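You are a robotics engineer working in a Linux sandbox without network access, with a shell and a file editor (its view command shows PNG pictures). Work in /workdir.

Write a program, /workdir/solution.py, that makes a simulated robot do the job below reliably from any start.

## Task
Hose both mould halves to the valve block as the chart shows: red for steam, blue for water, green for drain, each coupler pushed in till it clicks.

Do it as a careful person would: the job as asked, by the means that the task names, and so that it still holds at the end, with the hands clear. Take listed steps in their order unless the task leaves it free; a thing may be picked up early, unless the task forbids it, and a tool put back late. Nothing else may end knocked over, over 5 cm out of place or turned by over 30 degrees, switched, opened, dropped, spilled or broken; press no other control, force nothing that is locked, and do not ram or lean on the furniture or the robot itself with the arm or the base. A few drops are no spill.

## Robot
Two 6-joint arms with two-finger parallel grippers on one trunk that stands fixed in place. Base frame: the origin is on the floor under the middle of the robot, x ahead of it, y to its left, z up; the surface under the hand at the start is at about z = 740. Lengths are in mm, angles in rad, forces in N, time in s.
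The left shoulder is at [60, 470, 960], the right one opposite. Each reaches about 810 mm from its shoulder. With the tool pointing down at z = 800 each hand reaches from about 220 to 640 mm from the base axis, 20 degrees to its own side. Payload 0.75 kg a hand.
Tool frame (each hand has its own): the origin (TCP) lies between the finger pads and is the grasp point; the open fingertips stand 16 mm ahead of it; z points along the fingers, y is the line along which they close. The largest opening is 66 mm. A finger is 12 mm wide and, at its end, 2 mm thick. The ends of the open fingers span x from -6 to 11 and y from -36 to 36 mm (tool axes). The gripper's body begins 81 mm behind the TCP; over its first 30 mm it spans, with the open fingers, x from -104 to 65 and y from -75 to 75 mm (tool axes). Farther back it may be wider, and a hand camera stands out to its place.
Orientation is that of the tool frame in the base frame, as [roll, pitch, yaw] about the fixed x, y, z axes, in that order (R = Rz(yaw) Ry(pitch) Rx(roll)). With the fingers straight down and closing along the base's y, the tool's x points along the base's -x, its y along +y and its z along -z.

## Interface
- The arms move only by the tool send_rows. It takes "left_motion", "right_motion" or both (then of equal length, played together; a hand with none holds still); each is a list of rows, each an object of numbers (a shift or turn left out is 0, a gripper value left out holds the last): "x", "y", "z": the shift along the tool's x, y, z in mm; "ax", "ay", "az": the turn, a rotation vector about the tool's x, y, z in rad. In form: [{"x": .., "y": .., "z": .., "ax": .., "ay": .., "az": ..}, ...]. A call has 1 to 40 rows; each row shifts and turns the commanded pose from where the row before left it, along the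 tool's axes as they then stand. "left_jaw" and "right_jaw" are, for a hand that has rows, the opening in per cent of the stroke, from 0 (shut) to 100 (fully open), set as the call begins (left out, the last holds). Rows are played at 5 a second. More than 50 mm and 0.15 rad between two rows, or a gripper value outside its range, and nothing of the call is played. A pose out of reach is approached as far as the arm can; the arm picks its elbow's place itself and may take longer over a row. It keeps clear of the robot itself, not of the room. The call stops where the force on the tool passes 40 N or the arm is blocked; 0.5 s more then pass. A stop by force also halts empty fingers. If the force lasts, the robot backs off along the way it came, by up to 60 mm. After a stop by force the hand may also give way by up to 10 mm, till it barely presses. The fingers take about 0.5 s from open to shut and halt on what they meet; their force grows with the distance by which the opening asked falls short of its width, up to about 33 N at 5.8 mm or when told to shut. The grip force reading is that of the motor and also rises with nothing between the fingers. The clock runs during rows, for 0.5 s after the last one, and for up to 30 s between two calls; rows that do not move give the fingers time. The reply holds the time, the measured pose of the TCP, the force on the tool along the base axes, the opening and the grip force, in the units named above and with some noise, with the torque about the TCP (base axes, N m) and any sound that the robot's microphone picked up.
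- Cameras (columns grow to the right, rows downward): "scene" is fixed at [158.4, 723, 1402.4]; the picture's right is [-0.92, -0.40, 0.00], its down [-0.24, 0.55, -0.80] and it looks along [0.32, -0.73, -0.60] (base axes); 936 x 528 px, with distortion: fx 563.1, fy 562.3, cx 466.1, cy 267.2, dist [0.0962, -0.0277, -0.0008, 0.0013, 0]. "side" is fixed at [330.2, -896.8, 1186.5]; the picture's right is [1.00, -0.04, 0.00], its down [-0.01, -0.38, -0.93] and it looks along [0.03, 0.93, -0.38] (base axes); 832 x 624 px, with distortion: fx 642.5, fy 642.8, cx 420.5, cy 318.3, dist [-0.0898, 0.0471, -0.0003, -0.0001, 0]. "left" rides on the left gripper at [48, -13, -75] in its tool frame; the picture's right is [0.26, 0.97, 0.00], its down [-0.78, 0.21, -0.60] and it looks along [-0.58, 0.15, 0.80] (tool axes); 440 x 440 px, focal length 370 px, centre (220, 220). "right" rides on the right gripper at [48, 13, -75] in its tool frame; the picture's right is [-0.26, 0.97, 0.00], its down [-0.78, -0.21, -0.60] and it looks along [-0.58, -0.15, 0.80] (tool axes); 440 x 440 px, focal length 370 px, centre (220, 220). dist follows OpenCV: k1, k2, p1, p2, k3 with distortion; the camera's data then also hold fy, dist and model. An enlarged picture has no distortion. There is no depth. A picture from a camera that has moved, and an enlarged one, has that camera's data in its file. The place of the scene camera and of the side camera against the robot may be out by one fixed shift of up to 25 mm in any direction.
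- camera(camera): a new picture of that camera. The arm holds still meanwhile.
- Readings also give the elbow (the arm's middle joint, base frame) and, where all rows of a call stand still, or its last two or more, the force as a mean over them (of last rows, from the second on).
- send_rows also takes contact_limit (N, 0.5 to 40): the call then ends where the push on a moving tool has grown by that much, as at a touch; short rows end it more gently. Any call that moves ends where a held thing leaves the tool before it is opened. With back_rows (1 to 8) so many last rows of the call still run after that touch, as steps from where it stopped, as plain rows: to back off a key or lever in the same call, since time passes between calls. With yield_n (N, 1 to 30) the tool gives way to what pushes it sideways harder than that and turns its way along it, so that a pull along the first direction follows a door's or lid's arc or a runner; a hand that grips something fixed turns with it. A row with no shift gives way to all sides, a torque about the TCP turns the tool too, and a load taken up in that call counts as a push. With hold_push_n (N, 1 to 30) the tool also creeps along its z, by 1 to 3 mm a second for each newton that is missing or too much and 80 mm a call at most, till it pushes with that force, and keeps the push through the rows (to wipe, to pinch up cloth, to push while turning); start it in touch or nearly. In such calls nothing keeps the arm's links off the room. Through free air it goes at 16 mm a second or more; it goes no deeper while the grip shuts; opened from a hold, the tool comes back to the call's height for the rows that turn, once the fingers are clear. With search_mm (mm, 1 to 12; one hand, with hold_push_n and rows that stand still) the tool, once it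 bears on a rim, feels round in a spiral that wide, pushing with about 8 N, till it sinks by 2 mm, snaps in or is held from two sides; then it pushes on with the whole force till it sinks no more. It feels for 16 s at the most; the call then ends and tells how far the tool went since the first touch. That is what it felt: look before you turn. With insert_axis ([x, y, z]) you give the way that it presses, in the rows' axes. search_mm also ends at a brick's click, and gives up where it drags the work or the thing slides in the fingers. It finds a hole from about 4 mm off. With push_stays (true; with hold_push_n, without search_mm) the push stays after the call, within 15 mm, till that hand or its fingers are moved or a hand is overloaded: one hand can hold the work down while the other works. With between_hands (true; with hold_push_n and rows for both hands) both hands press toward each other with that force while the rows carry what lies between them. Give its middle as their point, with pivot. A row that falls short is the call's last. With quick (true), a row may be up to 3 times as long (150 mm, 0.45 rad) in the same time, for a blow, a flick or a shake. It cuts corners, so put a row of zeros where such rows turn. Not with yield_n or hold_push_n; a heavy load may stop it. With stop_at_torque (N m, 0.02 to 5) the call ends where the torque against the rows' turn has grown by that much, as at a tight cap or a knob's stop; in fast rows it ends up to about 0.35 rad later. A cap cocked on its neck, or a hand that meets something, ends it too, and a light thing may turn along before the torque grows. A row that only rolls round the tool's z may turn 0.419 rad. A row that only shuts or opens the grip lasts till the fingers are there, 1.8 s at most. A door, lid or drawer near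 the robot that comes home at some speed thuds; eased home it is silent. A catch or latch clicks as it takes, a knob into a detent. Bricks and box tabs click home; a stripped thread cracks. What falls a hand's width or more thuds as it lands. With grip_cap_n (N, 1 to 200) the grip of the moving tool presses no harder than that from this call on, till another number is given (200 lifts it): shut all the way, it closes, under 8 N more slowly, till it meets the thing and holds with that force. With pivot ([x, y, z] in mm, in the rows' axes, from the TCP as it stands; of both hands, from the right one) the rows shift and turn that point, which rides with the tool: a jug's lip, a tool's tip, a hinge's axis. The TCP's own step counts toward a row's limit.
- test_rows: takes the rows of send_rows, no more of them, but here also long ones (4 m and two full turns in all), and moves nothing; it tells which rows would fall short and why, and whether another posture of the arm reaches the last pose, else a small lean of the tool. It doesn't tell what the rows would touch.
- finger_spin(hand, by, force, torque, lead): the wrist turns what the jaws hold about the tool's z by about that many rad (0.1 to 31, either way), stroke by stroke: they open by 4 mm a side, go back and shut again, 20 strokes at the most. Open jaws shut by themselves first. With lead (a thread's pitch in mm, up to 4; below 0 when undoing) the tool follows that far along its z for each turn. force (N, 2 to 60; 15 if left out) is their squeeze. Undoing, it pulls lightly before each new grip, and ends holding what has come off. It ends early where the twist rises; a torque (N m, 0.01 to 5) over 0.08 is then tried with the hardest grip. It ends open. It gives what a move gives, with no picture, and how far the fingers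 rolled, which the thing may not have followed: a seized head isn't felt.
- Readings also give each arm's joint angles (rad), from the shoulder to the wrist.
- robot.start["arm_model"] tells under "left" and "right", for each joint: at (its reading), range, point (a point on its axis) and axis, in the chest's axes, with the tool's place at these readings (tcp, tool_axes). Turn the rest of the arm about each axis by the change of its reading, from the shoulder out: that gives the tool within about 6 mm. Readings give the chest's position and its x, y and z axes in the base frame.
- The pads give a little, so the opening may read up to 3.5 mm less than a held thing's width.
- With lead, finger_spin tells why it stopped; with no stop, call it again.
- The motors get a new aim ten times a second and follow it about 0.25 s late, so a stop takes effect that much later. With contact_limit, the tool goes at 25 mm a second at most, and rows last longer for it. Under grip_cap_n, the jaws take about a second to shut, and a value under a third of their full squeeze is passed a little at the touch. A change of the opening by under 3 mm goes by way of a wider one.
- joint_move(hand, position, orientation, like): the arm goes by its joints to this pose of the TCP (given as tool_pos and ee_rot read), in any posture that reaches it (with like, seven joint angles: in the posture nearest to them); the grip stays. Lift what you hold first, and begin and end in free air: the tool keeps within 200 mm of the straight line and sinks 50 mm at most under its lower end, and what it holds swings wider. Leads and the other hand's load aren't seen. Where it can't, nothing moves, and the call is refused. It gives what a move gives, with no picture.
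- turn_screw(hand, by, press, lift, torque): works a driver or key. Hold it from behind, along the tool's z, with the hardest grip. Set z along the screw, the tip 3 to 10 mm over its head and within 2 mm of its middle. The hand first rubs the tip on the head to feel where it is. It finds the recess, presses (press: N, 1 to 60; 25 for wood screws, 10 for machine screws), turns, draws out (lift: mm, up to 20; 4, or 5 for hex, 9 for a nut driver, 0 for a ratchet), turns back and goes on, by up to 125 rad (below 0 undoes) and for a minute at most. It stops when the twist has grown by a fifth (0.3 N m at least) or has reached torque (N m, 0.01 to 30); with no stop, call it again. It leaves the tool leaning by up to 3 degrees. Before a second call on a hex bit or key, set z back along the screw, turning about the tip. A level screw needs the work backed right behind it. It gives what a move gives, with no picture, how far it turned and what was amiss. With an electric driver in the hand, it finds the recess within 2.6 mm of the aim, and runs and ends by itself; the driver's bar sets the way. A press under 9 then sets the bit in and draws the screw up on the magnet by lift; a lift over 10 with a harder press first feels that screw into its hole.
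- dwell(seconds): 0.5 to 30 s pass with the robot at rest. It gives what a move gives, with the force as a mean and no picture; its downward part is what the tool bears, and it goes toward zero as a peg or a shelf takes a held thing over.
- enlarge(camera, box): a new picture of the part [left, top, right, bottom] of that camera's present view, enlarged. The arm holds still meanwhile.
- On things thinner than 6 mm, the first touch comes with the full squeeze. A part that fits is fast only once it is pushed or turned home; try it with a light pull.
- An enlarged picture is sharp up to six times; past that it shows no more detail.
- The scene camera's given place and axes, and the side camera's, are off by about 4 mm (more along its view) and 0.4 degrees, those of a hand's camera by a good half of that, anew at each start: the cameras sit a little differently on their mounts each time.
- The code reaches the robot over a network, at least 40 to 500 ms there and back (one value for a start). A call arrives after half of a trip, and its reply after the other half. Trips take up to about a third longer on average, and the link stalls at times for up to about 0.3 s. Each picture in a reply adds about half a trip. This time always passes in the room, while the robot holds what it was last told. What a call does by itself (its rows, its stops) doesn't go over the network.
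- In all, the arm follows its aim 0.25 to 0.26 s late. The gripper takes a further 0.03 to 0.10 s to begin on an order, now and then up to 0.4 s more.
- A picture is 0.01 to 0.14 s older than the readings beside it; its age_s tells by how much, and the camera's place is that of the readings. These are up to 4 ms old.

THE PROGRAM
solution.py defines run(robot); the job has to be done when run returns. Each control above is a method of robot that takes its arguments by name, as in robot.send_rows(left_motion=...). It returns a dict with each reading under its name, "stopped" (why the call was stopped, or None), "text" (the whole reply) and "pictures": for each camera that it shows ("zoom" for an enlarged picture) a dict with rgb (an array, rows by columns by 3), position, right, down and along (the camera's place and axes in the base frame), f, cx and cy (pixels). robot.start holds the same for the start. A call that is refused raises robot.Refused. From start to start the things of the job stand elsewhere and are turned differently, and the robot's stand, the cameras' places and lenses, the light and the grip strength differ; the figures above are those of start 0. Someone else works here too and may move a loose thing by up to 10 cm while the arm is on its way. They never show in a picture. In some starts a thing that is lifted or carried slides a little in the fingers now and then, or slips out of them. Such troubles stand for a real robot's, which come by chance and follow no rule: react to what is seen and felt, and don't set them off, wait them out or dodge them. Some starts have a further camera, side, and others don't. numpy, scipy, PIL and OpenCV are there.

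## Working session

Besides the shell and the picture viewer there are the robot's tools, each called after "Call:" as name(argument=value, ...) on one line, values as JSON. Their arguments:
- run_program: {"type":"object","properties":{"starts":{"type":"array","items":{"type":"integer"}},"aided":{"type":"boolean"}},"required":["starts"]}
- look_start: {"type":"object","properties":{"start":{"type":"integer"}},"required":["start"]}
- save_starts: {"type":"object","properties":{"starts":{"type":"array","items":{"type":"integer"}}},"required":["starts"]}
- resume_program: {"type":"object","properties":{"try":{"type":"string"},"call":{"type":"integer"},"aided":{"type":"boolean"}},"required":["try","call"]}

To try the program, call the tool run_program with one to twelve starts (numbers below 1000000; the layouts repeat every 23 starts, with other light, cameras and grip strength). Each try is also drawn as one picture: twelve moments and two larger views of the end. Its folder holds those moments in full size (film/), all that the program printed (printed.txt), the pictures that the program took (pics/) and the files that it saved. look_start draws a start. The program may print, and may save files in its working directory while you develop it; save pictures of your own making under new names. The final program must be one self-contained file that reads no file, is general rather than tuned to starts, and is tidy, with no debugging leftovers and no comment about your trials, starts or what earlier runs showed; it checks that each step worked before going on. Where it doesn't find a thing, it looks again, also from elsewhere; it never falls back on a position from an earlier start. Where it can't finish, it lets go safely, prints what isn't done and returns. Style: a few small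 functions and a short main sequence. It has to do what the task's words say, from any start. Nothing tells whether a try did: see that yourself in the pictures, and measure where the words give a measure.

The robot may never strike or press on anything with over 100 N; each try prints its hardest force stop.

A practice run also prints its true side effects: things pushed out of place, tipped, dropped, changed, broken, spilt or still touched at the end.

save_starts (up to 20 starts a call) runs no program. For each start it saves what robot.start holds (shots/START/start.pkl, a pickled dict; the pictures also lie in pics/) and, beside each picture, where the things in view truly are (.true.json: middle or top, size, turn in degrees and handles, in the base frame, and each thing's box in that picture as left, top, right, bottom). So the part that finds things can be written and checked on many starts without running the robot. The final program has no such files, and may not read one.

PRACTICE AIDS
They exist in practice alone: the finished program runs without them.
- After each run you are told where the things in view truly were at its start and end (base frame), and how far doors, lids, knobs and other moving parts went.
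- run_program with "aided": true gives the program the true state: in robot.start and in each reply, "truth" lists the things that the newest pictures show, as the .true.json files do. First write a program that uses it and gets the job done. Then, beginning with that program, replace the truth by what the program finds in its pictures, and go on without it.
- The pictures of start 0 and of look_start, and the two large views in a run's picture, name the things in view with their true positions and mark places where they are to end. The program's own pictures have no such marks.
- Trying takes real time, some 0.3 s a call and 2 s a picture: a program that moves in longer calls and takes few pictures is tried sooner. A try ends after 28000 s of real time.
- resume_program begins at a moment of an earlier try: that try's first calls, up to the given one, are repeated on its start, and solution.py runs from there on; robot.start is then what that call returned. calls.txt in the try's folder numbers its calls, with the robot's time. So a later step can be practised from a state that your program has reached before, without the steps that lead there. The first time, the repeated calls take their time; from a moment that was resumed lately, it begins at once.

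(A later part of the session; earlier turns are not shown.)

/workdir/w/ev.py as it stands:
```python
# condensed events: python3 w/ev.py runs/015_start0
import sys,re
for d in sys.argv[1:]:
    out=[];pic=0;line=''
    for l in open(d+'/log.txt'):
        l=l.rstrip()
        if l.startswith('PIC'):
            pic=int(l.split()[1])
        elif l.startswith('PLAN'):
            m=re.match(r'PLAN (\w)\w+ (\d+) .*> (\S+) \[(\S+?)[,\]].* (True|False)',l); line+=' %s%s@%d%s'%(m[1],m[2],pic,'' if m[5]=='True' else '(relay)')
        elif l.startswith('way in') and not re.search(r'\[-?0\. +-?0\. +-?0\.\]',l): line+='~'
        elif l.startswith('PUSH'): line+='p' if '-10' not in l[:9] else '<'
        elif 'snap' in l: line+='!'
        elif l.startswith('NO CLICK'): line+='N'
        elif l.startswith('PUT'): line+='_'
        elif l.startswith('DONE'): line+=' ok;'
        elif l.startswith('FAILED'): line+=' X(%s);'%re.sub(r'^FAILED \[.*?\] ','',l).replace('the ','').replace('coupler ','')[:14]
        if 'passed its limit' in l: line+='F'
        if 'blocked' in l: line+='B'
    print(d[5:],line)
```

```bash
cd /workdir && cat src/c_skills.py
```

```text
# ---------------------------------------------------------------- looking

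class Hose:
    """A hose, the ports it has still to go to (from left to right) and where its free couplers are expected."""

    def __init__(self, ports, spot):
        self.colour, self.ports, self.open = PORT_COLOUR[ports[0]], ports, list(ports)
        self.spot, self.failures = spot, 0


def move_both(arms, poses):
    rows = [arm.rows_to(arm.joints_for(T), 48.) for arm, T in zip(arms, poses)]
    count = min(40, max(map(len, rows)) + 1)
    reply = arms[0].robot.send_rows(**{arm.side + '_motion': (own + STILL * count)[:count] for arm, own in zip(arms, rows)})
    for arm in arms:
        arm.note(reply)
        if reply['stopped']:
            arm.aim = arm.q


def park(arms):
    for arm in arms:
        if not arm.parked:
            arm.move(pose([300, 440 * arm.sign, 1000], hand_axes(direction(0))), jaw=66)
            arm.parked = True


def survey(row):
    """Pictures from above along the whole bench, then of the ports from near and askew."""
    arms, views = row.arms, []

    def look_from(*stations):
        move_both(arms, [pose(p, hand_axes(direction(yaw), pitch, roll)) for p, yaw, pitch, roll in stations])
        for arm in arms:
            views.append(arm.look())
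            row.add(views[-1])

    for y in (100, 280, 460):
        look_from(([320, y, 1000], 0, 0, 0), ([320, y - 520, 1000], 0, 0, 0))
    row.refit()
    for ports, yaw, pitch, roll in (((1, 10), .55, .15, 0), ((4, 10), -.5, .3, 0), ((1, 7), 0, .4, .3)):
        stations = []
        for arm, port in zip(arms, ports):
            heading = row.layout[2] + yaw * arm.sign
            stations.append((row.places[port] - 135 * direction(heading) + 85 * UP, heading, pitch, -roll * arm.sign))
        look_from(*stations)
    seen = row.refit()
    log('survey', sorted(seen), row.layout, *[np.r_[np.degrees(a.errors[:6]), a.errors[6:9]] for a in arms])  #D
    for view in views:
        view.place()
    return views


def free_couplers(row, view, level=AXIS_Z):
    for port in row.plugged:
        view.blank(row.places[port] - 5 * row.axes[port], row.places[port] - 28 * row.axes[port], 12)
    return [part for part in find_couplers(view, level) if row.intrusion(part.at[None]) < 5]


def laid_flat(view, part):
    """From afar the height is unsure, so the coupler is taken to lie on the table."""
    middle, tip = view.on_level(view.pixel(np.array([part.at, part.at + TIP * part.axis])), AXIS_Z)
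    return part._replace(at=middle, axis=unit(tip - middle))


def find_hoses(row, views):
    """Of the two hoses of each colour, the left one goes to mould A."""
    parts = [laid_flat(view, part) for view in views for part in free_couplers(row, view) if part.quality > .4]
    hoses = []
    for ports in HOSE_ORDER:
        side = np.sign(PORT_ALONG[ports[0]])
        places = np.array([part.at for part in parts if part.colour == PORT_COLOUR[ports[0]]]).reshape(-1, 3)
        out = side * row.local(places)[:, 1]
        if len(out) and (np.ptp(out) > 150 or out.max() > 0):
            spot = places[out > out.max() - 100].mean(0)
        else:
            spot = row.place(-100, 280 * side)
        hoses.append(Hose(ports, spot))
        log('hose', ports, spot)  #D
    return hoses


def overview_pose(arm, point, yaw):
    """A pose from which the point shows just clear of the fingertips, as nearly from above as the reach allows."""
    out = point - arm.shoulder
    for pitch in np.arange(0, .6, .1):
        axes = hand_axes(direction(.6 * np.arctan2(out[1], out[0]) + yaw), pitch)
        T = pose(point - axes @ (arm.mount @ np.r_[300 * unit(np.array([0, -.22, 1])), 1])[:3], axes)
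        if arm.stretch(T) < REACH - 10:
            break
    return T


# Where to look for a hose, one after the other: shift ahead, shift to the left, turn of the hand.
SEARCH = ((0, 0, 0), (-30, 40, -.7), (-30, -40, .7), (-130, 0, 0), (0, 170, 0), (0, -170, 0),
          (-140, 170, -.4), (-140, -170, .4), (0, 320, 0), (0, -320, 0))


def look_for(row, hoses, hose):
    """The hose's free couplers, each with the clutter round it."""
    rivals = [other for other in hoses if other.colour == hose.colour and other.open]
    found = []
    for count, (ahead, left, yaw) in enumerate(SEARCH):
        point = hose.spot + [ahead, left, 0]
        arm = row.arms[int(point[1] < 0)]
        park(other for other in row.arms if other is not arm)
        arm.move(overview_pose(arm, point, yaw), jaw=66, after=1)
        view = arm.look()
        parts = [laid_flat(view, part) for part in free_couplers(row, view)]
        keep(view, 'over', parts)  #D
        for part in parts:
            owner = min(rivals, key=lambda other: norm(other.spot - part.at))
            if part.colour == hose.colour and owner is hose and norm(part.at - hose.spot) < 450:
                found.append((part, clutter(view, part, grasp_pose(part, .35, 0), 18)))
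        found.sort(key=lambda pair: -pair[0].quality)
        found = [pair for k, pair in enumerate(found) if all(norm(pair[0].at - other.at) > 17 for other, _ in found[:k])]
        if sum(part.quality > .4 for part, _ in found) >= len(hose.open) or found and count >= 2:
            return found[:len(hose.open)]
    raise Trouble('no free coupler is to be seen')


# ---------------------------------------------------------------- planning

GRIP_ALONG = 4.                      # where the fingers take a coupler
JAW = 26.
HAND_CORNERS = np.vstack([grid((-104, -20, 65), (-70, 0, 70), [-81]), grid((-12, 12), (-28, 28), [-30]), grid((-6, 6), (-14, 14), [14])])

Job = namedtuple('Job', 'cost arm part port pitch rolls direct')


def grasp_pose(part, pitch, roll, along=GRIP_ALONG):
    axes = hand_axes(part.axis, pitch, roll)
    T = pose(part.at + along * part.axis - 7 * axes[:, 2], axes)
    lowest = min((T @ [x, y, 16, 1])[2] for x in (-6, 6) for y in (-10, 10))
    return backed(T, max(0, TABLE + .5 - lowest) / -axes[2, 2])


def offer_pose(held, place, axis, roll, gap):
    """The hand's pose that has the coupler on this axis, its tip `gap` short of the place."""
    left = unit(np.array([0, 1., 0]) - held.axis[1] * held.axis)
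    axes = turn(roll * axis) @ np.column_stack([axis, *across(axis)]) @ np.array([held.axis, left, np.cross(held.axis, left)])
    return pose(place - gap * axis - axes @ (held.at + TIP * held.axis), axes)


def strain(row, arm, T):
    """By how much a pose is out of reach or runs the hand into the work."""
    return max(0, arm.stretch(T) - REACH) + row.intrusion(HAND_CORNERS @ T[:3, :3].T + T[:3, 3])


def offer_roll(row, arm, held, port, slack=0):
    """The least roll with which the arm can push the coupler home, or None."""
    for roll in (0, .15, -.15, .3, -.3, .45, -.45, .55, -.55):
        if strain(row, arm, offer_pose(held, row.places[port], row.axes[port], roll, -NIPPLE)) <= slack:
            return roll


def choose_ports(row, hose, found):
    """Coupler, port and cost. Left goes to left, and a hose is pulled rather than pushed along."""
    if len(hose.open) == 2 and len(found) == 2:
        left = across(unit(found[0][0].axis + found[1][0].axis + .1 * row.axes[0]))[0]
        found = sorted(found, key=lambda pair: -pair[0].at @ left)
        return [(part, port, 3 * mess + max(0, side * (part.at - row.places[port])[1]) / 100)
                for (part, mess), port, side in zip(found, hose.open, (1, -1))]
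    part = found[0][0]
    return [(part, max(hose.open, key=lambda port: norm(row.places[port] - part.at)), 0)]


def plan(row, choices):
    """The easiest way to take one of the couplers, if possible so that it can go straight to its port."""
    jobs = []
    for part, port, cost in choices:
        for arm in row.arms:
            for pitch in (.35, .45, .25, .55, .15, 0, -.2, -.4):
                strains = {roll: strain(row, arm, grasp_pose(part, pitch, roll)) for roll in (0, .15, -.15, .3, -.3)}
                least = min(strains.values())
                rolls = [roll for roll in strains if strains[roll] == least]
                held = Part(part.colour, np.array([0, 0, 7.]), part.axis @ hand_axes(part.axis, pitch), 0)
                offer = offer_roll(row, arm, held, port) if pitch > 0 else None
                effort = (2 * abs(pitch - .35) + 2 * abs(rolls[0]) + least / 2 + (4 if offer is None else abs(offer))
                          + abs(row.places[port][1] - arm.shoulder[1]) / 1000)
                if least < 20:
                    jobs.append(Job(cost + effort, arm, part, port, pitch, rolls, offer is not None))
    if not jobs:
        raise Trouble('the coupler is out of reach')
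    job = min(jobs, key=lambda job: job.cost)
    log('PLAN', job.arm.side, job.port, job.part, job.pitch, job.rolls, job.direct, job.cost)  #D
    return job


# ---------------------------------------------------------------- picking

def in_hand(arm, part):
    T = arm.hand
    return part._replace(at=(part.at - T[:3, 3]) @ T[:3, :3], axis=part.axis @ T[:3, :3])


def in_room(arm, held):
    T = arm.hand
    return held._replace(at=T[:3, :3] @ held.at + T[:3, 3], axis=T[:3, :3] @ held.axis)


def look_closely(row, arm, part, tag):
    view = arm.look()
    parts = [p for p in free_couplers(row, view, part.at[2]) if p.colour == part.colour and norm(p.at - part.at) < 45]
    seen = min(parts, key=lambda p: norm(p.at - part.at) - 30 * p.quality, default=None)
    log(tag, part, seen)  #D
    keep(view, tag, [seen])  #D
    return view, seen


def hover(row, job):
    """Go above the coupler with the fingers shut and look; plan anew while it lies otherwise than was thought."""
    for _ in range(3):
        park(arm for arm in row.arms if arm is not job.arm)
        T = backed(grasp_pose(job.part, job.pitch, job.rolls[0]), 70)
        job.arm.move(*[shifted(T, 50 * UP)][:int(norm((T - job.arm.hand)[:2, 3]) > 120)], T, jaw=2, after=1)
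        view, seen = look_closely(row, job.arm, job.part, 'close')
        if seen is None:
            break
        if norm(seen.at - job.part.at) < 15 and seen.axis @ job.part.axis > .95:
            return job._replace(part=seen), view
        job = plan(row, [(seen, job.port, 0)])
    raise Trouble('the coupler is not where it was')


def way_in(view, job, whim):
    """Roll and place of the grip, and a spot nearby where shut fingers can go down between the other hoses."""
    part = job.part
    roll, along = min(grid(job.rolls, (GRIP_ALONG, -2, 8)), key=lambda option: (
        clutter(view, part, grasp_pose(part, job.pitch, *option), 18) + .3 * abs(option[0]) + .01 * abs(option[1] - GRIP_ALONG) + whim()))
    T = backed(grasp_pose(part, job.pitch, roll, along), 22)
    entry = min(grid((0, -8, 8, -16, 16), np.arange(-32, 33, 4)) @ np.array([part.axis, across(part.axis)[0]]),
                key=lambda shift: clutter(view, part, shifted(T, shift), 8) + norm(shift) / 400 + whim() / 2)
    log('way in', roll, along, entry, clutter(view, part, grasp_pose(part, job.pitch, roll, along), 18), clutter(view, part, T, 8), clutter(view, part, shifted(T, entry), 8))  #D
    return roll, along, entry


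def pick(row, job, view, whim):
    """Part the other hoses with the fingertips, take the coupler and draw it out from under them."""
    arm, part = job.arm, job.part
    roll, along, entry = way_in(view, job, whim)
    above = backed(grasp_pose(part, job.pitch, roll, along), 22)
    arm.move(backed(shifted(above, entry), 30))
    arm.move(backed(shifted(above, entry), 10))
    arm.move(shifted(above, entry))
    if entry.any():
        arm.move(above)
    arm.grip(JAW, 2)
    seen = look_closely(row, arm, part, 'above')[1]
    if seen and norm(seen.at - part.at) > 20:
        raise Trouble('the coupler was pushed aside')
    part = seen if seen and seen.quality > .3 else part
    T = grasp_pose(part, job.pitch, roll, along)
    arm.move(backed(T, 13))
    if norm(arm.move(T, step=8)) > 3 and arm.move(T) @ T[:3, 2] > 5:
        raise Trouble('something is in the way of the fingers')
    arm.grip(0, 2)
    if not 14.5 < arm.width < 20.5:
        raise Trouble('the fingers closed on %.0f mm, which is no coupler' % arm.width)
    held = in_hand(arm, part)
    log('held', held)  #D
    arm.held = held._replace(at=held.at * [1, 0, 1], axis=unit(held.axis * [1, 0, 1]))
    clear = shifted(arm.hand, 6 * UP - 18 * part.axis)
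    arm.move(clear, shifted(clear, 22 * UP), step=20, after=1)
    find_held(arm, arm.look(), 'lifted')


def find_held(arm, view, tag):
    """See how the coupler lies in the hand now, as it may slide or swing, and that no other hose is caught with it."""
    held = arm.held
    pivot = (PAD - held.at) @ held.axis
    swing, slide, sink = grid(np.arange(-.6, .61, .1), np.arange(-12, 13, 2), (-3, 0, 3)).T
    axes = Rotation.from_rotvec(swing[:, None] * [0, 1, 0]).apply(held.axis)
    at = held.at + pivot * held.axis + (slide - pivot)[:, None] * axes + sink[:, None] * UP
    T = arm.hand
    guesses = in_room(arm, held), likeliest(view, held.colour, at @ T[:3, :3].T + T[:3, 3], axes @ T[:3, :3].T)
    part = max((fit(view, coupler_outline, guess, 3, .15, .1, (3, 2, 1, .6)) for guess in guesses), key=lambda p: p.quality)
    along, around = grid(np.arange(2, 19, 2), np.linspace(-.8, .8, 9)).T
    top = view.colours(view.pixel(surface(part.at, part.axis, view.eye, along, around, np.array([9.4]))[0]))
    covered = ~np.isin(top, (PLAIN, BRASS, held.colour))
    log('find held', in_hand(arm, part), 'was', held, 'covered', covered.mean(), guesses[1].quality)  #D
    keep(view, tag, [part])  #D
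    if covered.mean() > .15:
        raise Trouble('another hose is caught in the fingers')
    if part.quality < .25:
        raise Trouble('the coupler cannot be made out between the fingers')
    arm.held = in_hand(arm, part)
    if not -10 < (PAD - arm.held.at) @ arm.held.axis < 12:
        raise Trouble('the coupler has slid in the fingers')


def carry(row, arm, goal):
    """Over the other hoses and clear of the face."""
    start = arm.hand
    high = [shifted(T, (TABLE + 110 - T[2, 3]) * UP + min(0, -70 - row.local(T[:3, 3])[0]) * row.axes[0]) for T in (start, goal)]
    if norm(arm.move(*high, goal, step=35)) > 25:
        raise Trouble('the hose is caught')


def put_down(row, arm, hose, farthest):
    """Lay the coupler down facing the ports, towards the gap between mould and valve block."""
    here, axis = in_room(arm, arm.held).at * [1, 1, 0] + AXIS_Z * UP, row.axes[0]
    way = row.place(-105, 164 * np.sign(PORT_ALONG[hose.ports[0]])) + np.r_[CHANCE.uniform(-25, 25, 2), 0] - here
    for length in np.linspace(min(farthest, norm(way)), 0, 12):
        hose.spot = here + length * unit(way)
        T = offer_pose(arm.held, hose.spot + 8 * UP, axis, 0, -TIP)
        if strain(row, arm, T) == 0:
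            break
    log('PUT DOWN', hose.spot)  #D
    if farthest > 60:
        carry(row, arm, T)
    else:
        arm.move(shifted(T, 20 * UP), T, step=20)


def let_go(arm, jaw=30):
    """Open and rise; if something holds the hand back, try again to one side."""
    arm.held = None
    for aside in ([0, 0, 0], [-40, 0, 0], [0, 40, 0], [0, -80, 0]):
        T = backed(shifted(arm.hand, aside), 35)
        try:
            return arm.move(T, shifted(T, max(20, TABLE + 150 - T[2, 3]) * UP), jaw=jaw, before=2)
        except Trouble:
            jaw = 66


# ---------------------------------------------------------------- seating

def tip_offset(arm, place, axis):
    """The held coupler's tip against a port: depth, to the left, upward."""
    part = in_room(arm, arm.held)
    offset = np.array([axis, *across(axis)]) @ (part.at + TIP * part.axis - place)
    log('   tip', offset, 'angle', np.degrees(np.array(across(axis)) @ part.axis))  #D
    return offset


def sight_port(view, colour, place, axis):
    disc = fit(view, disc_outline, Part(colour, place, axis, 0), .05, .002, .002, (4, 2, 1))
    log('port', disc.at - place, disc.quality)  #D
    return disc.at if disc.quality > .25 and norm(disc.at - place) < 5 else place


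def press(arm, T, force, point):
    """Hold this pose while the soft joints wind up to give the force at the point."""
    def windup(force):
        return arm.jacobian(arm.q).T @ np.r_[force, np.cross(point - T[:3, 3], force)] / 1000 / STIFFNESS

    straight, sideways = windup(force), windup(np.cross(UP, unit(force)))
    relief = (np.clip(straight[0], -.12, .12) - straight[0]) / sideways[0]    # the first joint must not wind up too far
    friction = arm.way * arm.drag * np.sign(force[0])
    log('PUSH', force[0], relief)  #D
    return arm.send(arm.rows_to(arm.joints_for(T) + arm.sag + friction + straight + relief * sideways, 30.))


def relax(arm):
    return arm.send(arm.rows_to(arm.q, 45.))


def push_home(arm, place, axis, roll):
    """Push harder and harder till the latch clicks; without a click, a light pull decides."""
    depth, heard = tip_offset(arm, place, axis)[0], ''
    for force in (15, 26, 32, 38, 44, 50, 56):
        reply = press(arm, offer_pose(arm.held, place, axis, roll, -max(depth, 8)), force * axis, place)
        depth, heard = tip_offset(arm, place, axis)[0], heard + reply['text']
        if 'snap' in heard or depth < 4 or depth > 20 or -axis @ reply[arm.side + '_force'] > 35:
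            break
    heard += relax(arm)['text']
    if 'snap' in heard or depth < 4:
        return 'snap' in heard
    press(arm, arm.hand, -10 * axis, place)
    relax(arm)
    return tip_offset(arm, place, axis)[0] > 12.5


def seat(row, arm, port):
    """Line the held coupler up with its port by sight and push it in."""
    place, axis = row.places[port], row.axes[port]

    def roll():
        best = offer_roll(row, arm, arm.held, port, 4)
        if best is None:
            raise Trouble('the port is out of reach with this grip')
        return best

    carry(row, arm, offer_pose(arm.held, place, axis, roll(), 42))
    for nudge in ((0, 0), (0, 0), (0, 1.5), (1.5, -.8), (-1.5, -.8)):
        for gap in (30, 20):
            arm.move(offer_pose(arm.held, place, axis, roll(), gap), after=int(gap == 20))
        view = arm.look()
        find_held(arm, view, 'port')
        aim, lean = sight_port(view, arm.held.colour, place, axis) + nudge @ np.array(across(axis)), roll()
        for gap in (13, 7, 3, 2, 1):
            arm.move(offer_pose(arm.held, aim, axis, lean, gap))
            if norm(tip_offset(arm, aim, axis)[1:]) < .6 and gap <= 3:
                break
        sag = arm.sag
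        arm.move(offer_pose(arm.held, aim, axis, lean, -5), step=4)
        arm.sag = sag
        if push_home(arm, aim, axis, lean):
            return
        log('NO CLICK')  #D
        arm.move(offer_pose(arm.held, aim, axis, lean, 12), step=8)
    raise Trouble('the coupler does not click in')
```

```bash
cd /workdir && python3 w/ev.py runs/015_start{0,1,2,3,4,5,6,7,8,10}; ls runs/015_start5 | head -30; ls runs/015_start5 | wc -l; ls runs/015_start5/pics | wc -l
```

```text
015_start0  l0@1ppp! ok; l3@6ppp! ok; l1@11ppp! ok; l4@16pp! ok; r10@21ppp! ok; r7@26~ppp! ok; r11@31pppp! ok; r8@36ppp! ok; l5@41pp! ok; l2@47~ X(something is i); l2@50~ X(something is i); l2@53~ X(something is i); l2@56~ X(something is i); r6@59pp! ok; r9@65ppp! ok; l2@70~ X(something is i); l2@73~pppp! ok;
015_start1  l0@1ppp! ok; l3@6pppp! ok; l4@12ppp! ok; l1@17pppp! ok; r10@22ppp! ok; r7@27pNppp!F ok; r11@34 X(is not where i); r11@37~_ X(hose is caught); r11@42 r11@43~pNpNpNpFNpFN_ X(does not click); r8@52~ X(fingers closed); l5@56~ X(fingers closed); l5@59pNpNpp! ok; l2@67~ X(something is i); l2@70~ X(something is i); l2@73~ppp! ok; r6@78ppppFp!F ok; r9@83pppp! ok; r8@88~pp! ok; r11@93ppp! ok;
015_start2  l0@1ppp! ok; l3@6ppp! ok; l1@11pp! ok; l4@16ppp! ok; r10@21pppp! ok; r7@26ppp! ok; r11@31ppp! ok; r8@36pp! ok; l5@41 X(is not where i); l5@43 X(is not where i); l5@45~ppp! ok; l2@54pppp! ok; r6@59~pp! ok; r9@64ppp! ok;
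015_start3  l0@1ppp! ok; l3@6ppp! ok; l1@11pppp! ok; l4@16~ppp! ok; r10@21ppp! ok; r7@26ppp! ok; r11@32~FF X(move was stopp);F r11@35~_ X(hose is caught); r11@41~ppp! ok; r8@46ppp! ok; l5@51pp! ok; l2@57ppp! ok; r6@62pp! ok; r9@67~ppp! ok;
015_start4  l0@1pNppp! ok; l3@7pppp! ok; l1@12pppp! ok; l4@17pppp! ok; r10@22ppp! ok; r7@27ppp! ok; r11@33~_ X(hose is caught); r11@39 r11@40pppp! ok; r8@45pNppp! ok; l5@51ppp! ok; l2@59pppp! ok; r9@64pp! ok; r6@69(relay)~ X(something is i); r6@73(relay)~ X(something is i); r6@77(relay)~ X(something is i); r6@81(relay)~ X(something is i); r6@84(relay) r6@85(relay)~ X(fingers closed); r6@88(relay)~ X(something is i); r6@91(relay)F X(move was stopp);F l6@92~ X(was pushed asi);
015_start5  l0@1ppp! ok; l3@6ppp! ok; l1@11pppp! ok; l4@16ppp! ok; r10@21ppp! ok; r7@26ppp! ok; r11@33~pppp! ok; r8@38ppp! ok; l5@43~ppp! ok; l2@50pppp! ok; r6@56~_ X(hose is caught); r9@62~ppp! ok; r6@68 X(is not where i); r6@72 X(is not where i); r6@76 X(is not where i); r6@80 X(is not where i); r6@84 X(is not where i); r6@88 X(is not where i); r6@92 X(is not where i); r6@96 X(is not where i);
015_start6  l0@1pppp! ok; l3@6 X(is not where i); l3@8 X(is not where i); l3@10 l3@11FF X(move was stopp);F l3@14 X(is not where i); l1@16pppp! ok; l4@21ppp! ok; r10@26pp! ok; r7@31pp! ok; r11@37~pNpppNFF_F X(move was stopp);F r8@45pp! ok; r11@50pppp! ok; l5@56pp! ok; l2@61ppp! ok; r6@66ppp! ok; r9@71 X(is not where i); r9@73 X(is not where i); r9@75 X(is not where i); r9@77 X(is not where i); l3@81 X(is not where i); l3@85 l3@86 X(is not where i); l3@90 X(is not where i); l3@94 X(is not where i); r9@96 X(is not where i);
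015_start7  l0@1pppp! ok; l3@6ppp! ok; l4@11ppp! ok; l1@18 l1@19~FF X(move was stopp);F l1@24 X(is not where i); l1@28 X(is not where i); l1@32 X(is not where i); r10@34ppp! ok; l7@39pp! ok; l11@46(relay) l11@47(relay) l11@48(relay)~_BB_ X(move was stopp);B r11@52ppp! ok; l8@57pp! ok; l5@62_ X(hose is caught); l2@68 X(is not where i); l2@72 X(is not where i); l2@76 X(is not where i); r9@78ppp! ok; l6@85 r6@86(relay) r6@87(relay) X(is not where i); l6@89 X(is not where i); l6@91 r6@92(relay) l6@93 r6@94(relay) X(is not where i); l6@95 r6@96(relay) l6@97 r6@98(relay) X(is not where i); l1@99 X(is not where i); l1@101 X(is not where i); l1@103 X(is not where i);
015_start8  l0@1ppp! ok; l3@6pppp! ok; l1@11ppp! ok; l4@16pp! ok; r10@21ppp! ok; l7@26pp! ok; r11@31 r11@32(relay) r11@33ppFpppBpBpB<NppFppppp<NpNpN_ X(port is out of); r11@42~F X(fingers closed); r11@45~ppp! ok; r8@50 X(is not where i); r8@52 X(is not where i); r8@54 r8@55~pppp! ok; l5@60ppp! ok; l2@66 X(something is i); l2@69ppppp< ok; r9@74ppp! ok; r6@79(relay)~ X(something is i); r6@83(relay)~ X(something is i); r6@87(relay)~ X(something is i); r6@91(relay) r6@92(relay) X(is not where i); r6@96(relay) X(is not where i); r6@99(relay) X(is not where i); r6@103(relay)~ X(something is i); r6@106(relay)~ X(was pushed asi);
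015_start10  l0@1ppp! ok; l3@6ppp! ok; l1@11pppp! ok; l4@16ppp! ok; r10@21ppp! ok; r7@26ppp! ok; r11@31ppp! ok; r8@36pppFppFpFp< ok; l5@41ppp! ok; l2@47pppp! ok; r6@52pNpp! ok; r9@58ppp! ok;
calls.txt
film
film.png
k001_over.jpg
k002_close.jpg
k003_above.jpg
k004_lifted.jpg
k005_port.jpg
k006_over.jpg
k007_close.jpg
k008_above.jpg
k009_lifted.jpg
k010_port.jpg
k011_over.jpg
k012_close.jpg
k013_above.jpg
k014_lifted.jpg
k015_port.jpg
k016_over.jpg
k017_close.jpg
k018_above.jpg
k019_lifted.jpg
k020_port.jpg
k021_over.jpg
k022_close.jpg
k023_above.jpg
k024_lifted.jpg
k025_port.jpg
k026_over.jpg
k027_close.jpg
105
226
```

```bash
cd /workdir && cd runs/015_start5 && python3 ../../w/sheet.py ../../w/s.jpg 4 440 k05[6-9]* k06[0-1]* k06[6-9]* k070* k071* && cat ../../w/sheet.py
```

```text
import sys, glob, cv2, numpy as np, os
def sheet(files, out, cols=4, size=440):
    ims=[]
    for f in files:
        im=cv2.imread(f) if isinstance(f,str) else f
        s=size/max(im.shape[:2]); im=cv2.resize(im,None,fx=s,fy=s,interpolation=cv2.INTER_CUBIC if s>1 else cv2.INTER_AREA)
        b=np.zeros((size,size,3),np.uint8); b[:im.shape[0],:im.shape[1]]=im[:size,:size]
        if isinstance(f,str): cv2.putText(b,os.path.basename(f)[:-4],(5,15),0,.5,(255,0,255),1)
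        ims.append(b)
    while len(ims)%cols: ims.append(np.zeros_like(ims[0]))
    cv2.imwrite(out,np.vstack([np.hstack(ims[i:i+cols]) for i in range(0,len(ims),cols)]))
if __name__=='__main__':
    sheet(sys.argv[4:],sys.argv[1],int(sys.argv[2]),int(sys.argv[3]))
```

View /workdir/w/s.jpg

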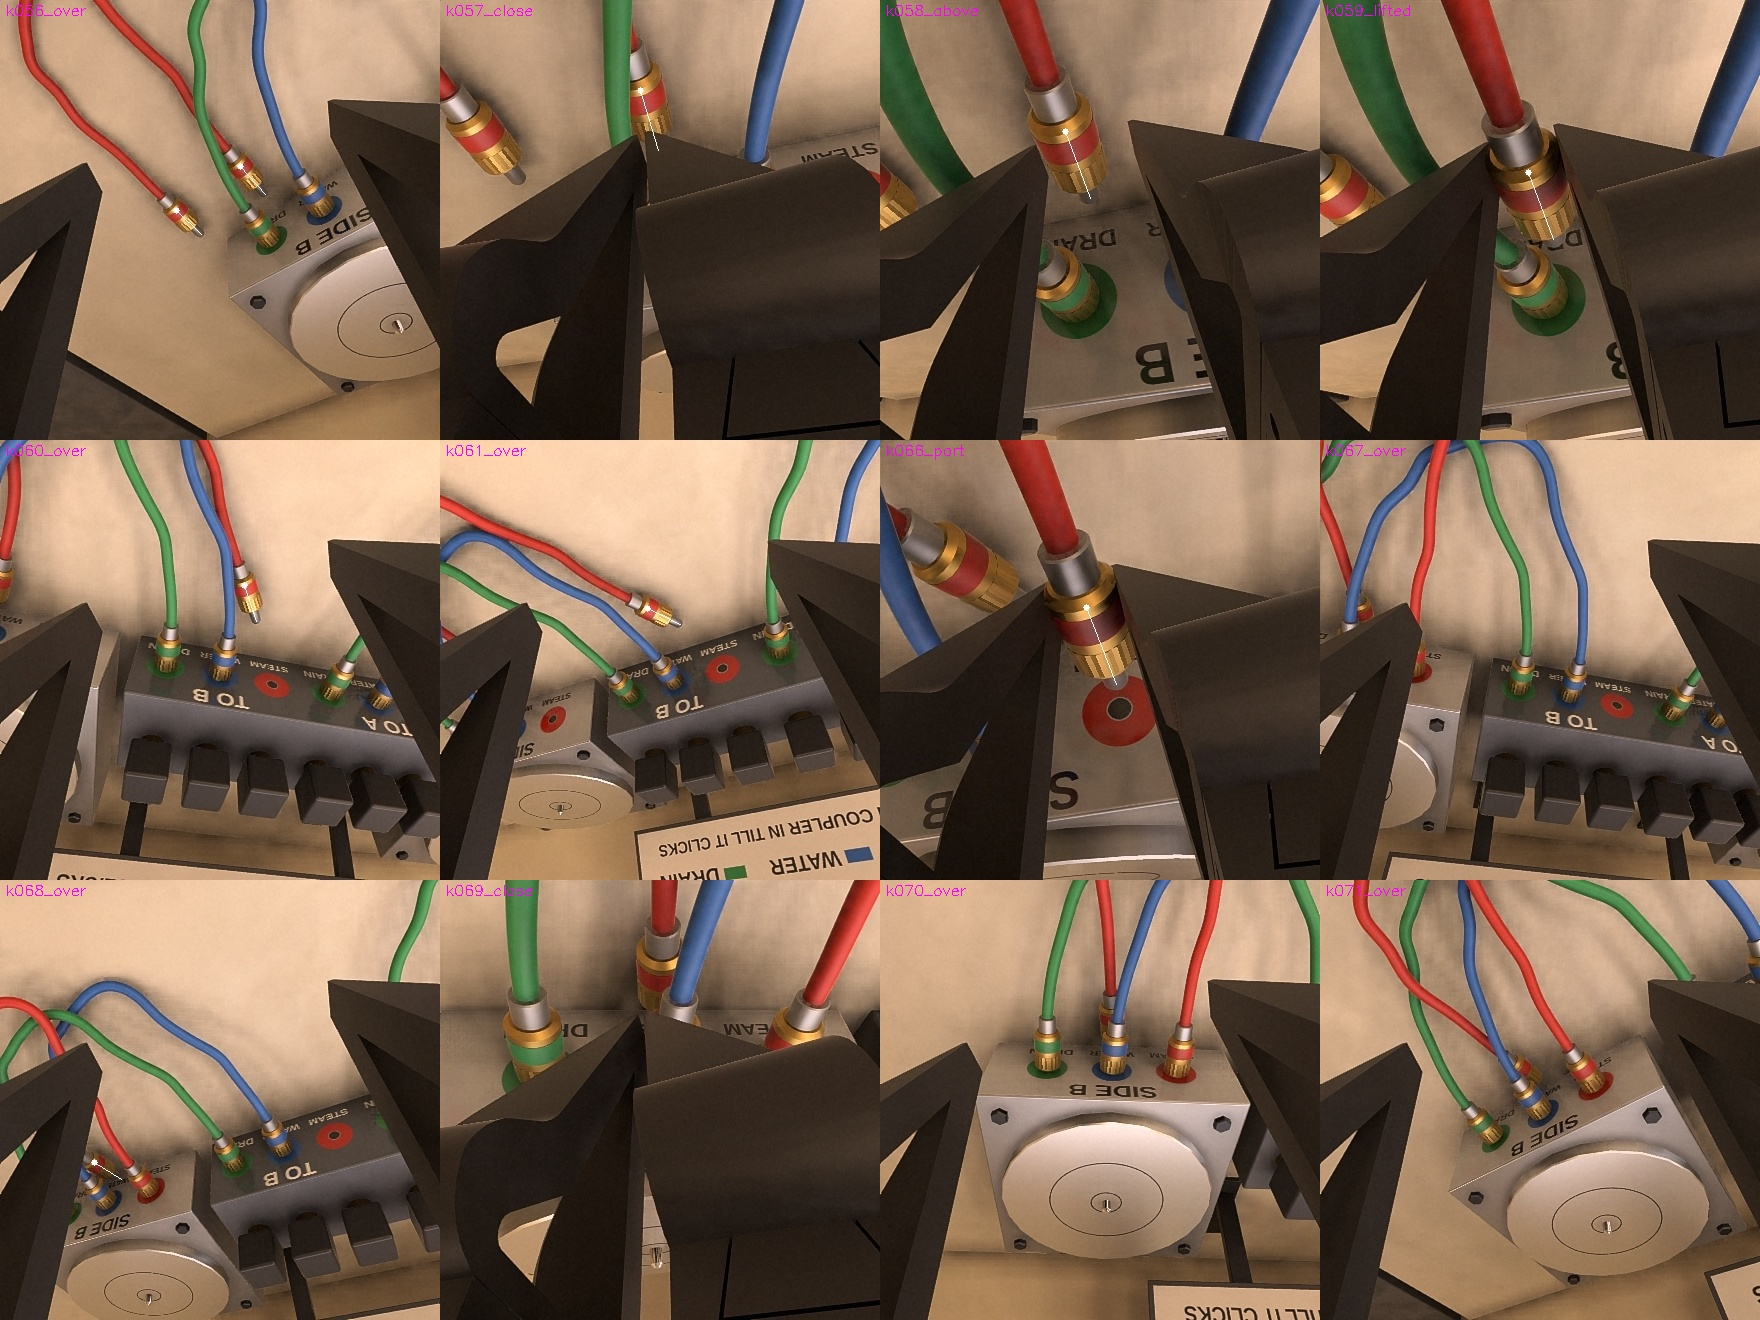

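```bash
cd /workdir && cd runs/015_start6 && python3 ../../w/sheet.py ../../w/s.jpg 4 440 k006* k007* k010* k011* k012* k014* k015* k071* k072* k081* k082* k095*; cd ../015_start7;  python3 ../../w/sheet.py ../../w/s2.jpg 4 440 k018* k019* k020* k024* k025* k046* k049* k050* k062* k068* k069* k085*
```

```text
(no output)
```

View /workdir/w/s.jpg

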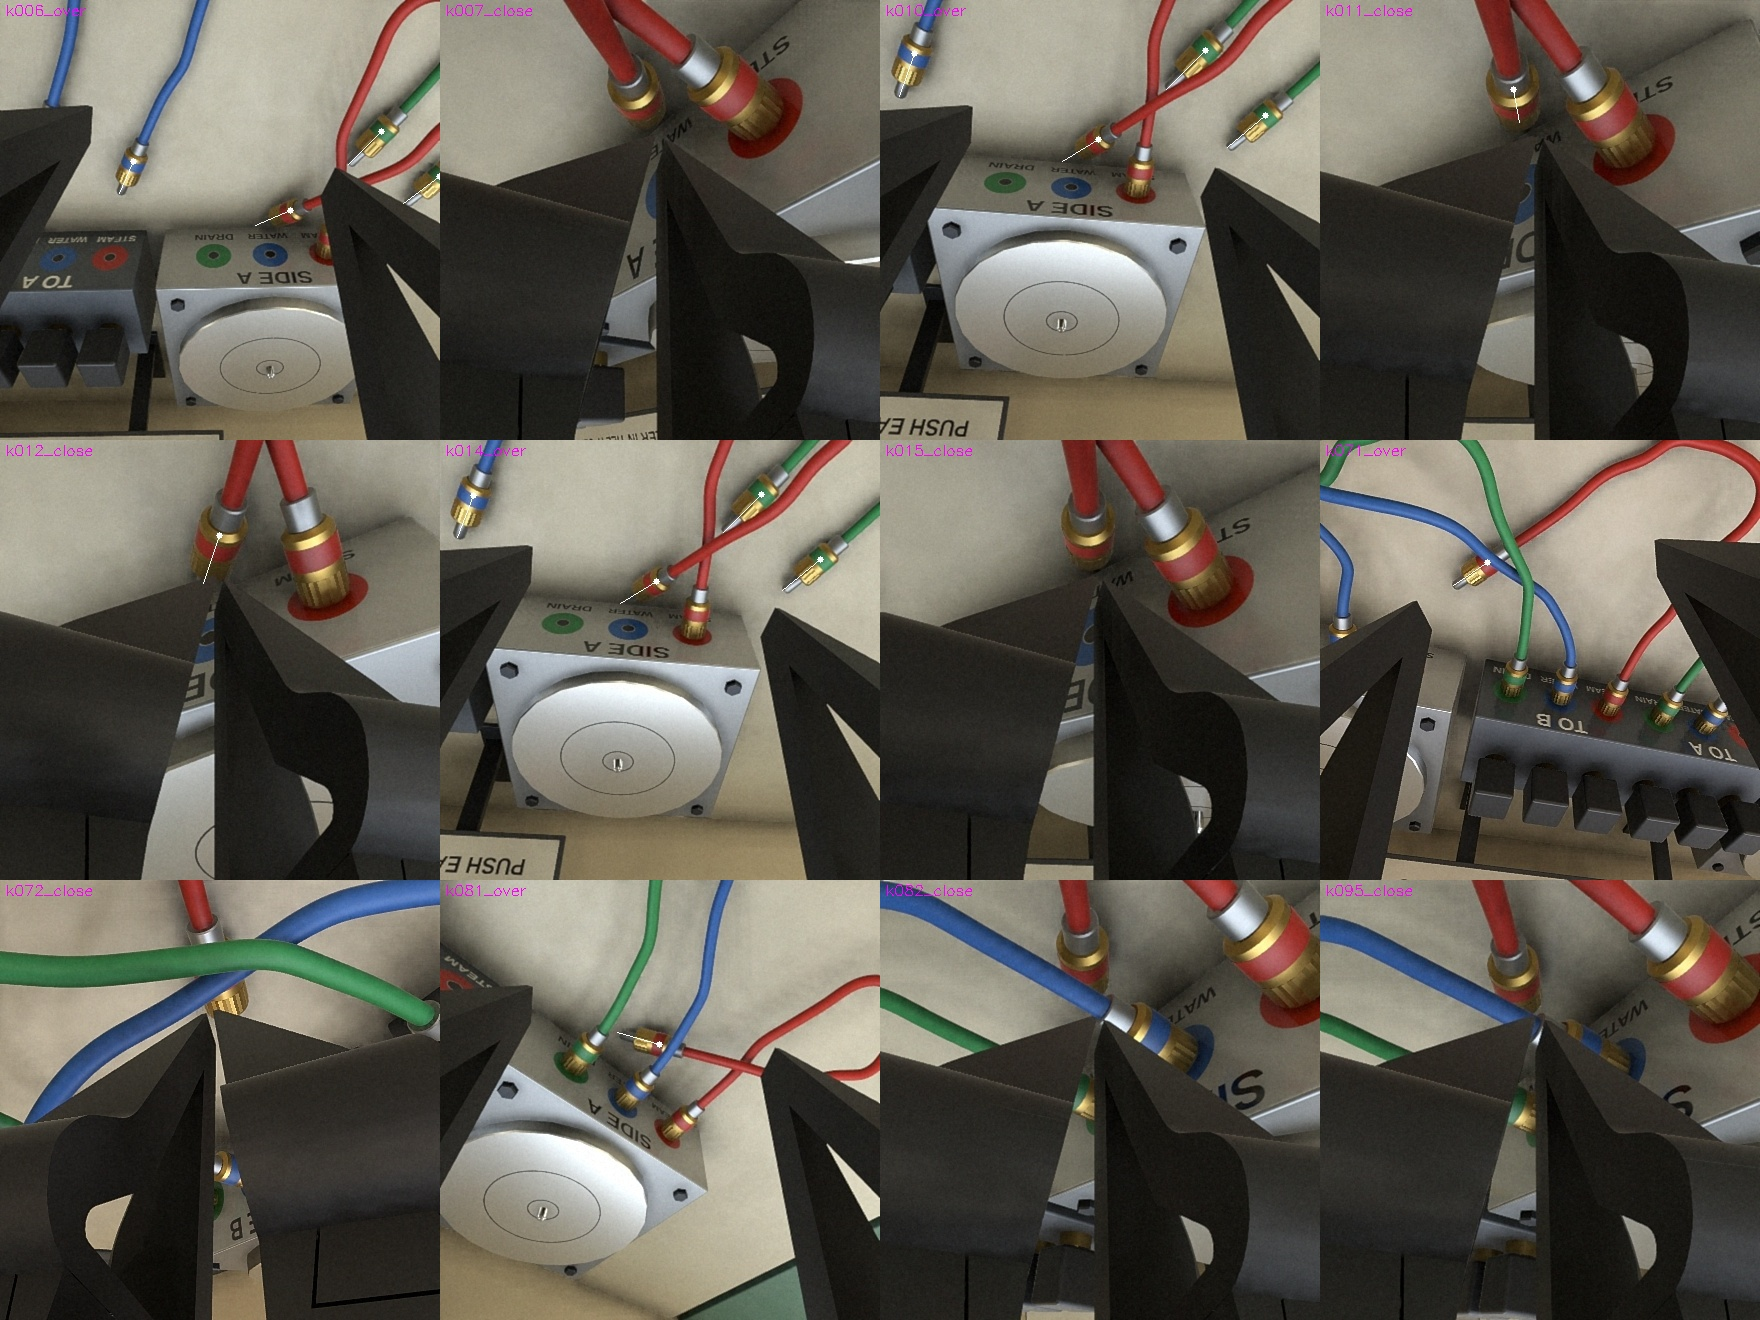

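View /workdir/w/s2.jpg

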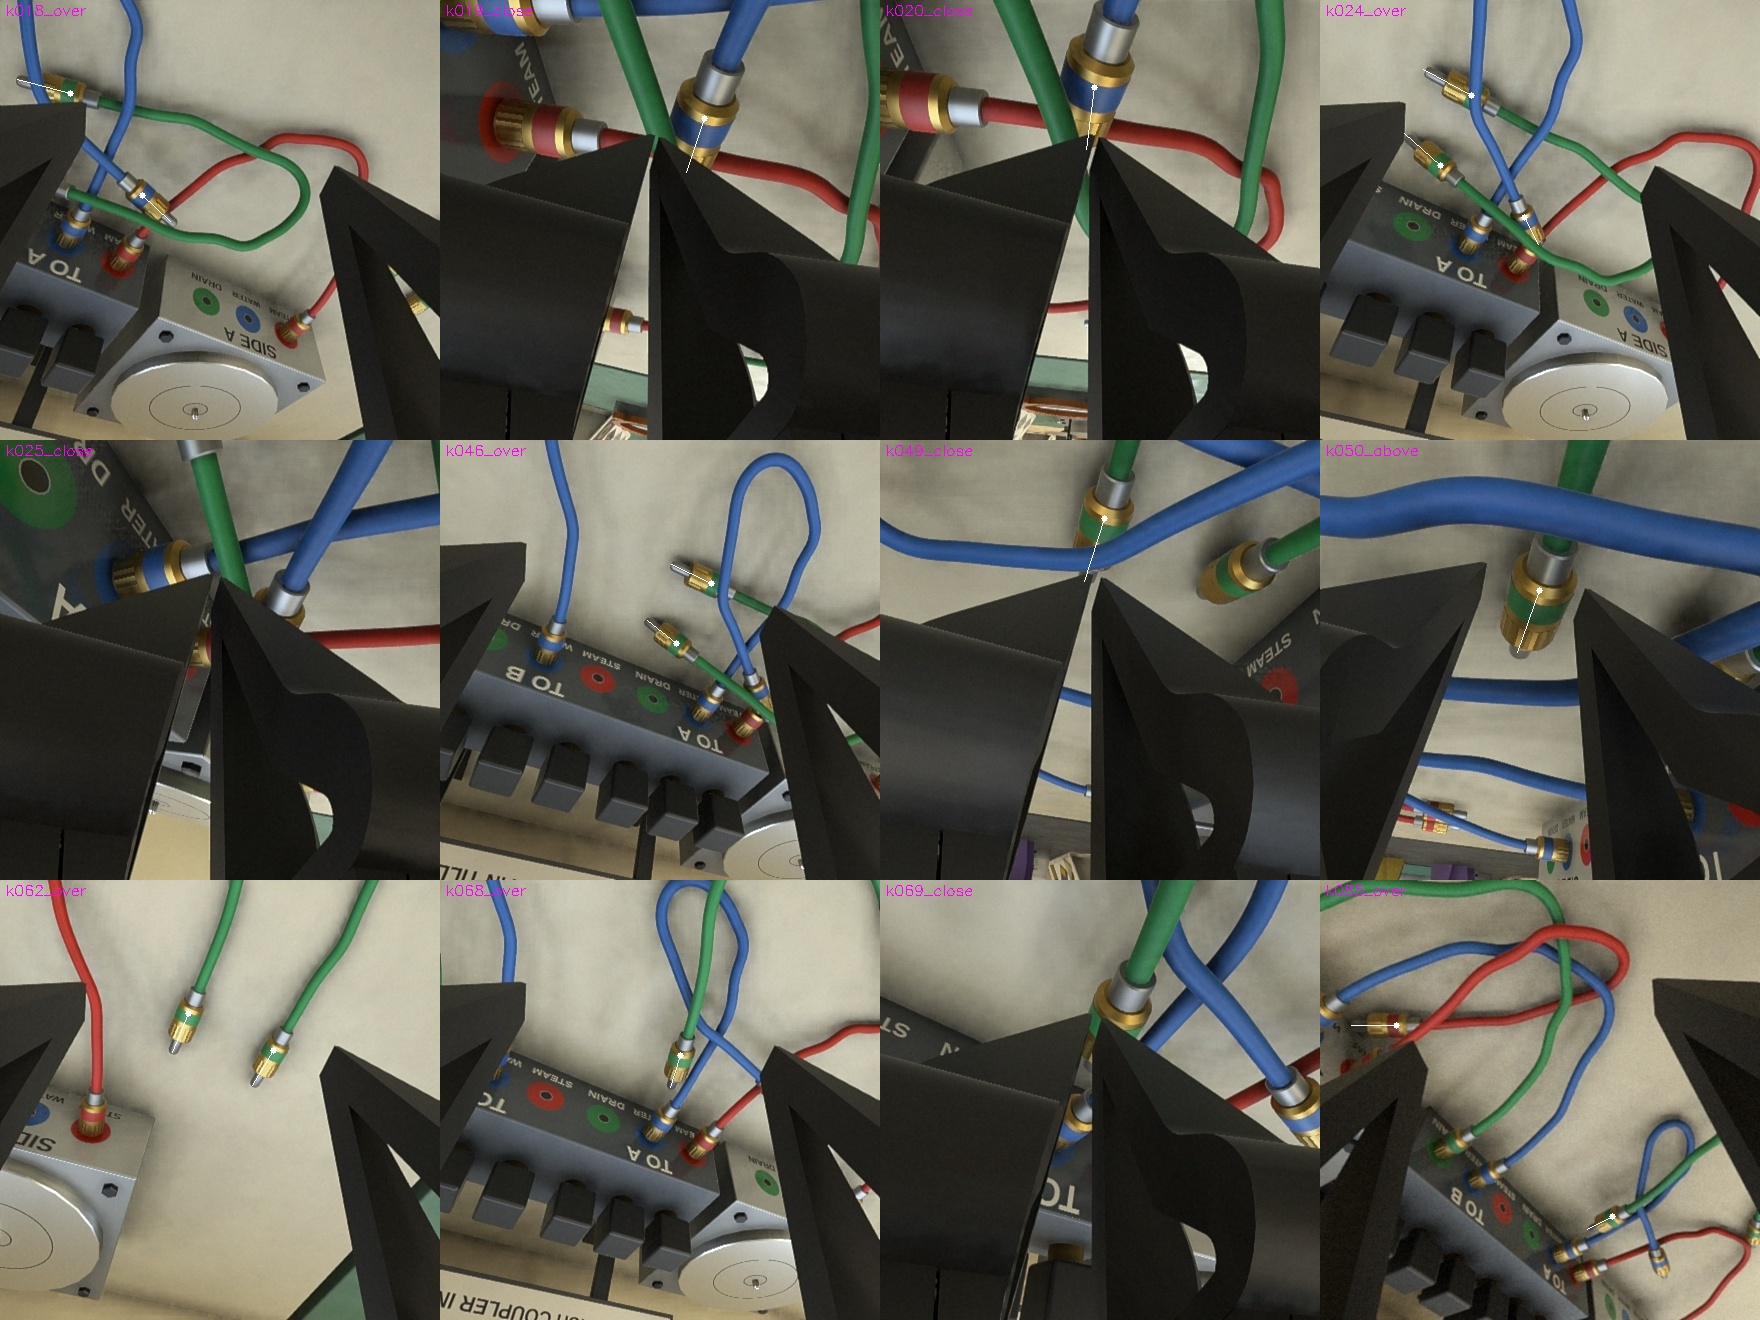

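```bash
cd /workdir && R=runs/015_start; python3 w/sheet.py w/s.jpg 4 440 ${R}0/k04[7-9]* ${R}0/k052* ${R}1/k06[7-9]* ${R}1/k072* ${R}4/k069* ${R}4/k07[0-1]* ${R}4/k083* ${R}8/k079* ${R}8/k08[0-1]* ${R}8/k092*; python3 w/sheet.py w/s2.jpg 4 440 ${R}1/k037* ${R}1/k038* ${R}1/k040* ${R}1/k042* ${R}3/k032* ${R}3/k033* ${R}3/k037* ${R}3/k038* ${R}4/k033* ${R}4/k034* ${R}4/k036* ${R}4/k039* ${R}8/k031* ${R}8/k034* ${R}8/k037* ${R}8/k038*
```

```text
(no output)
```

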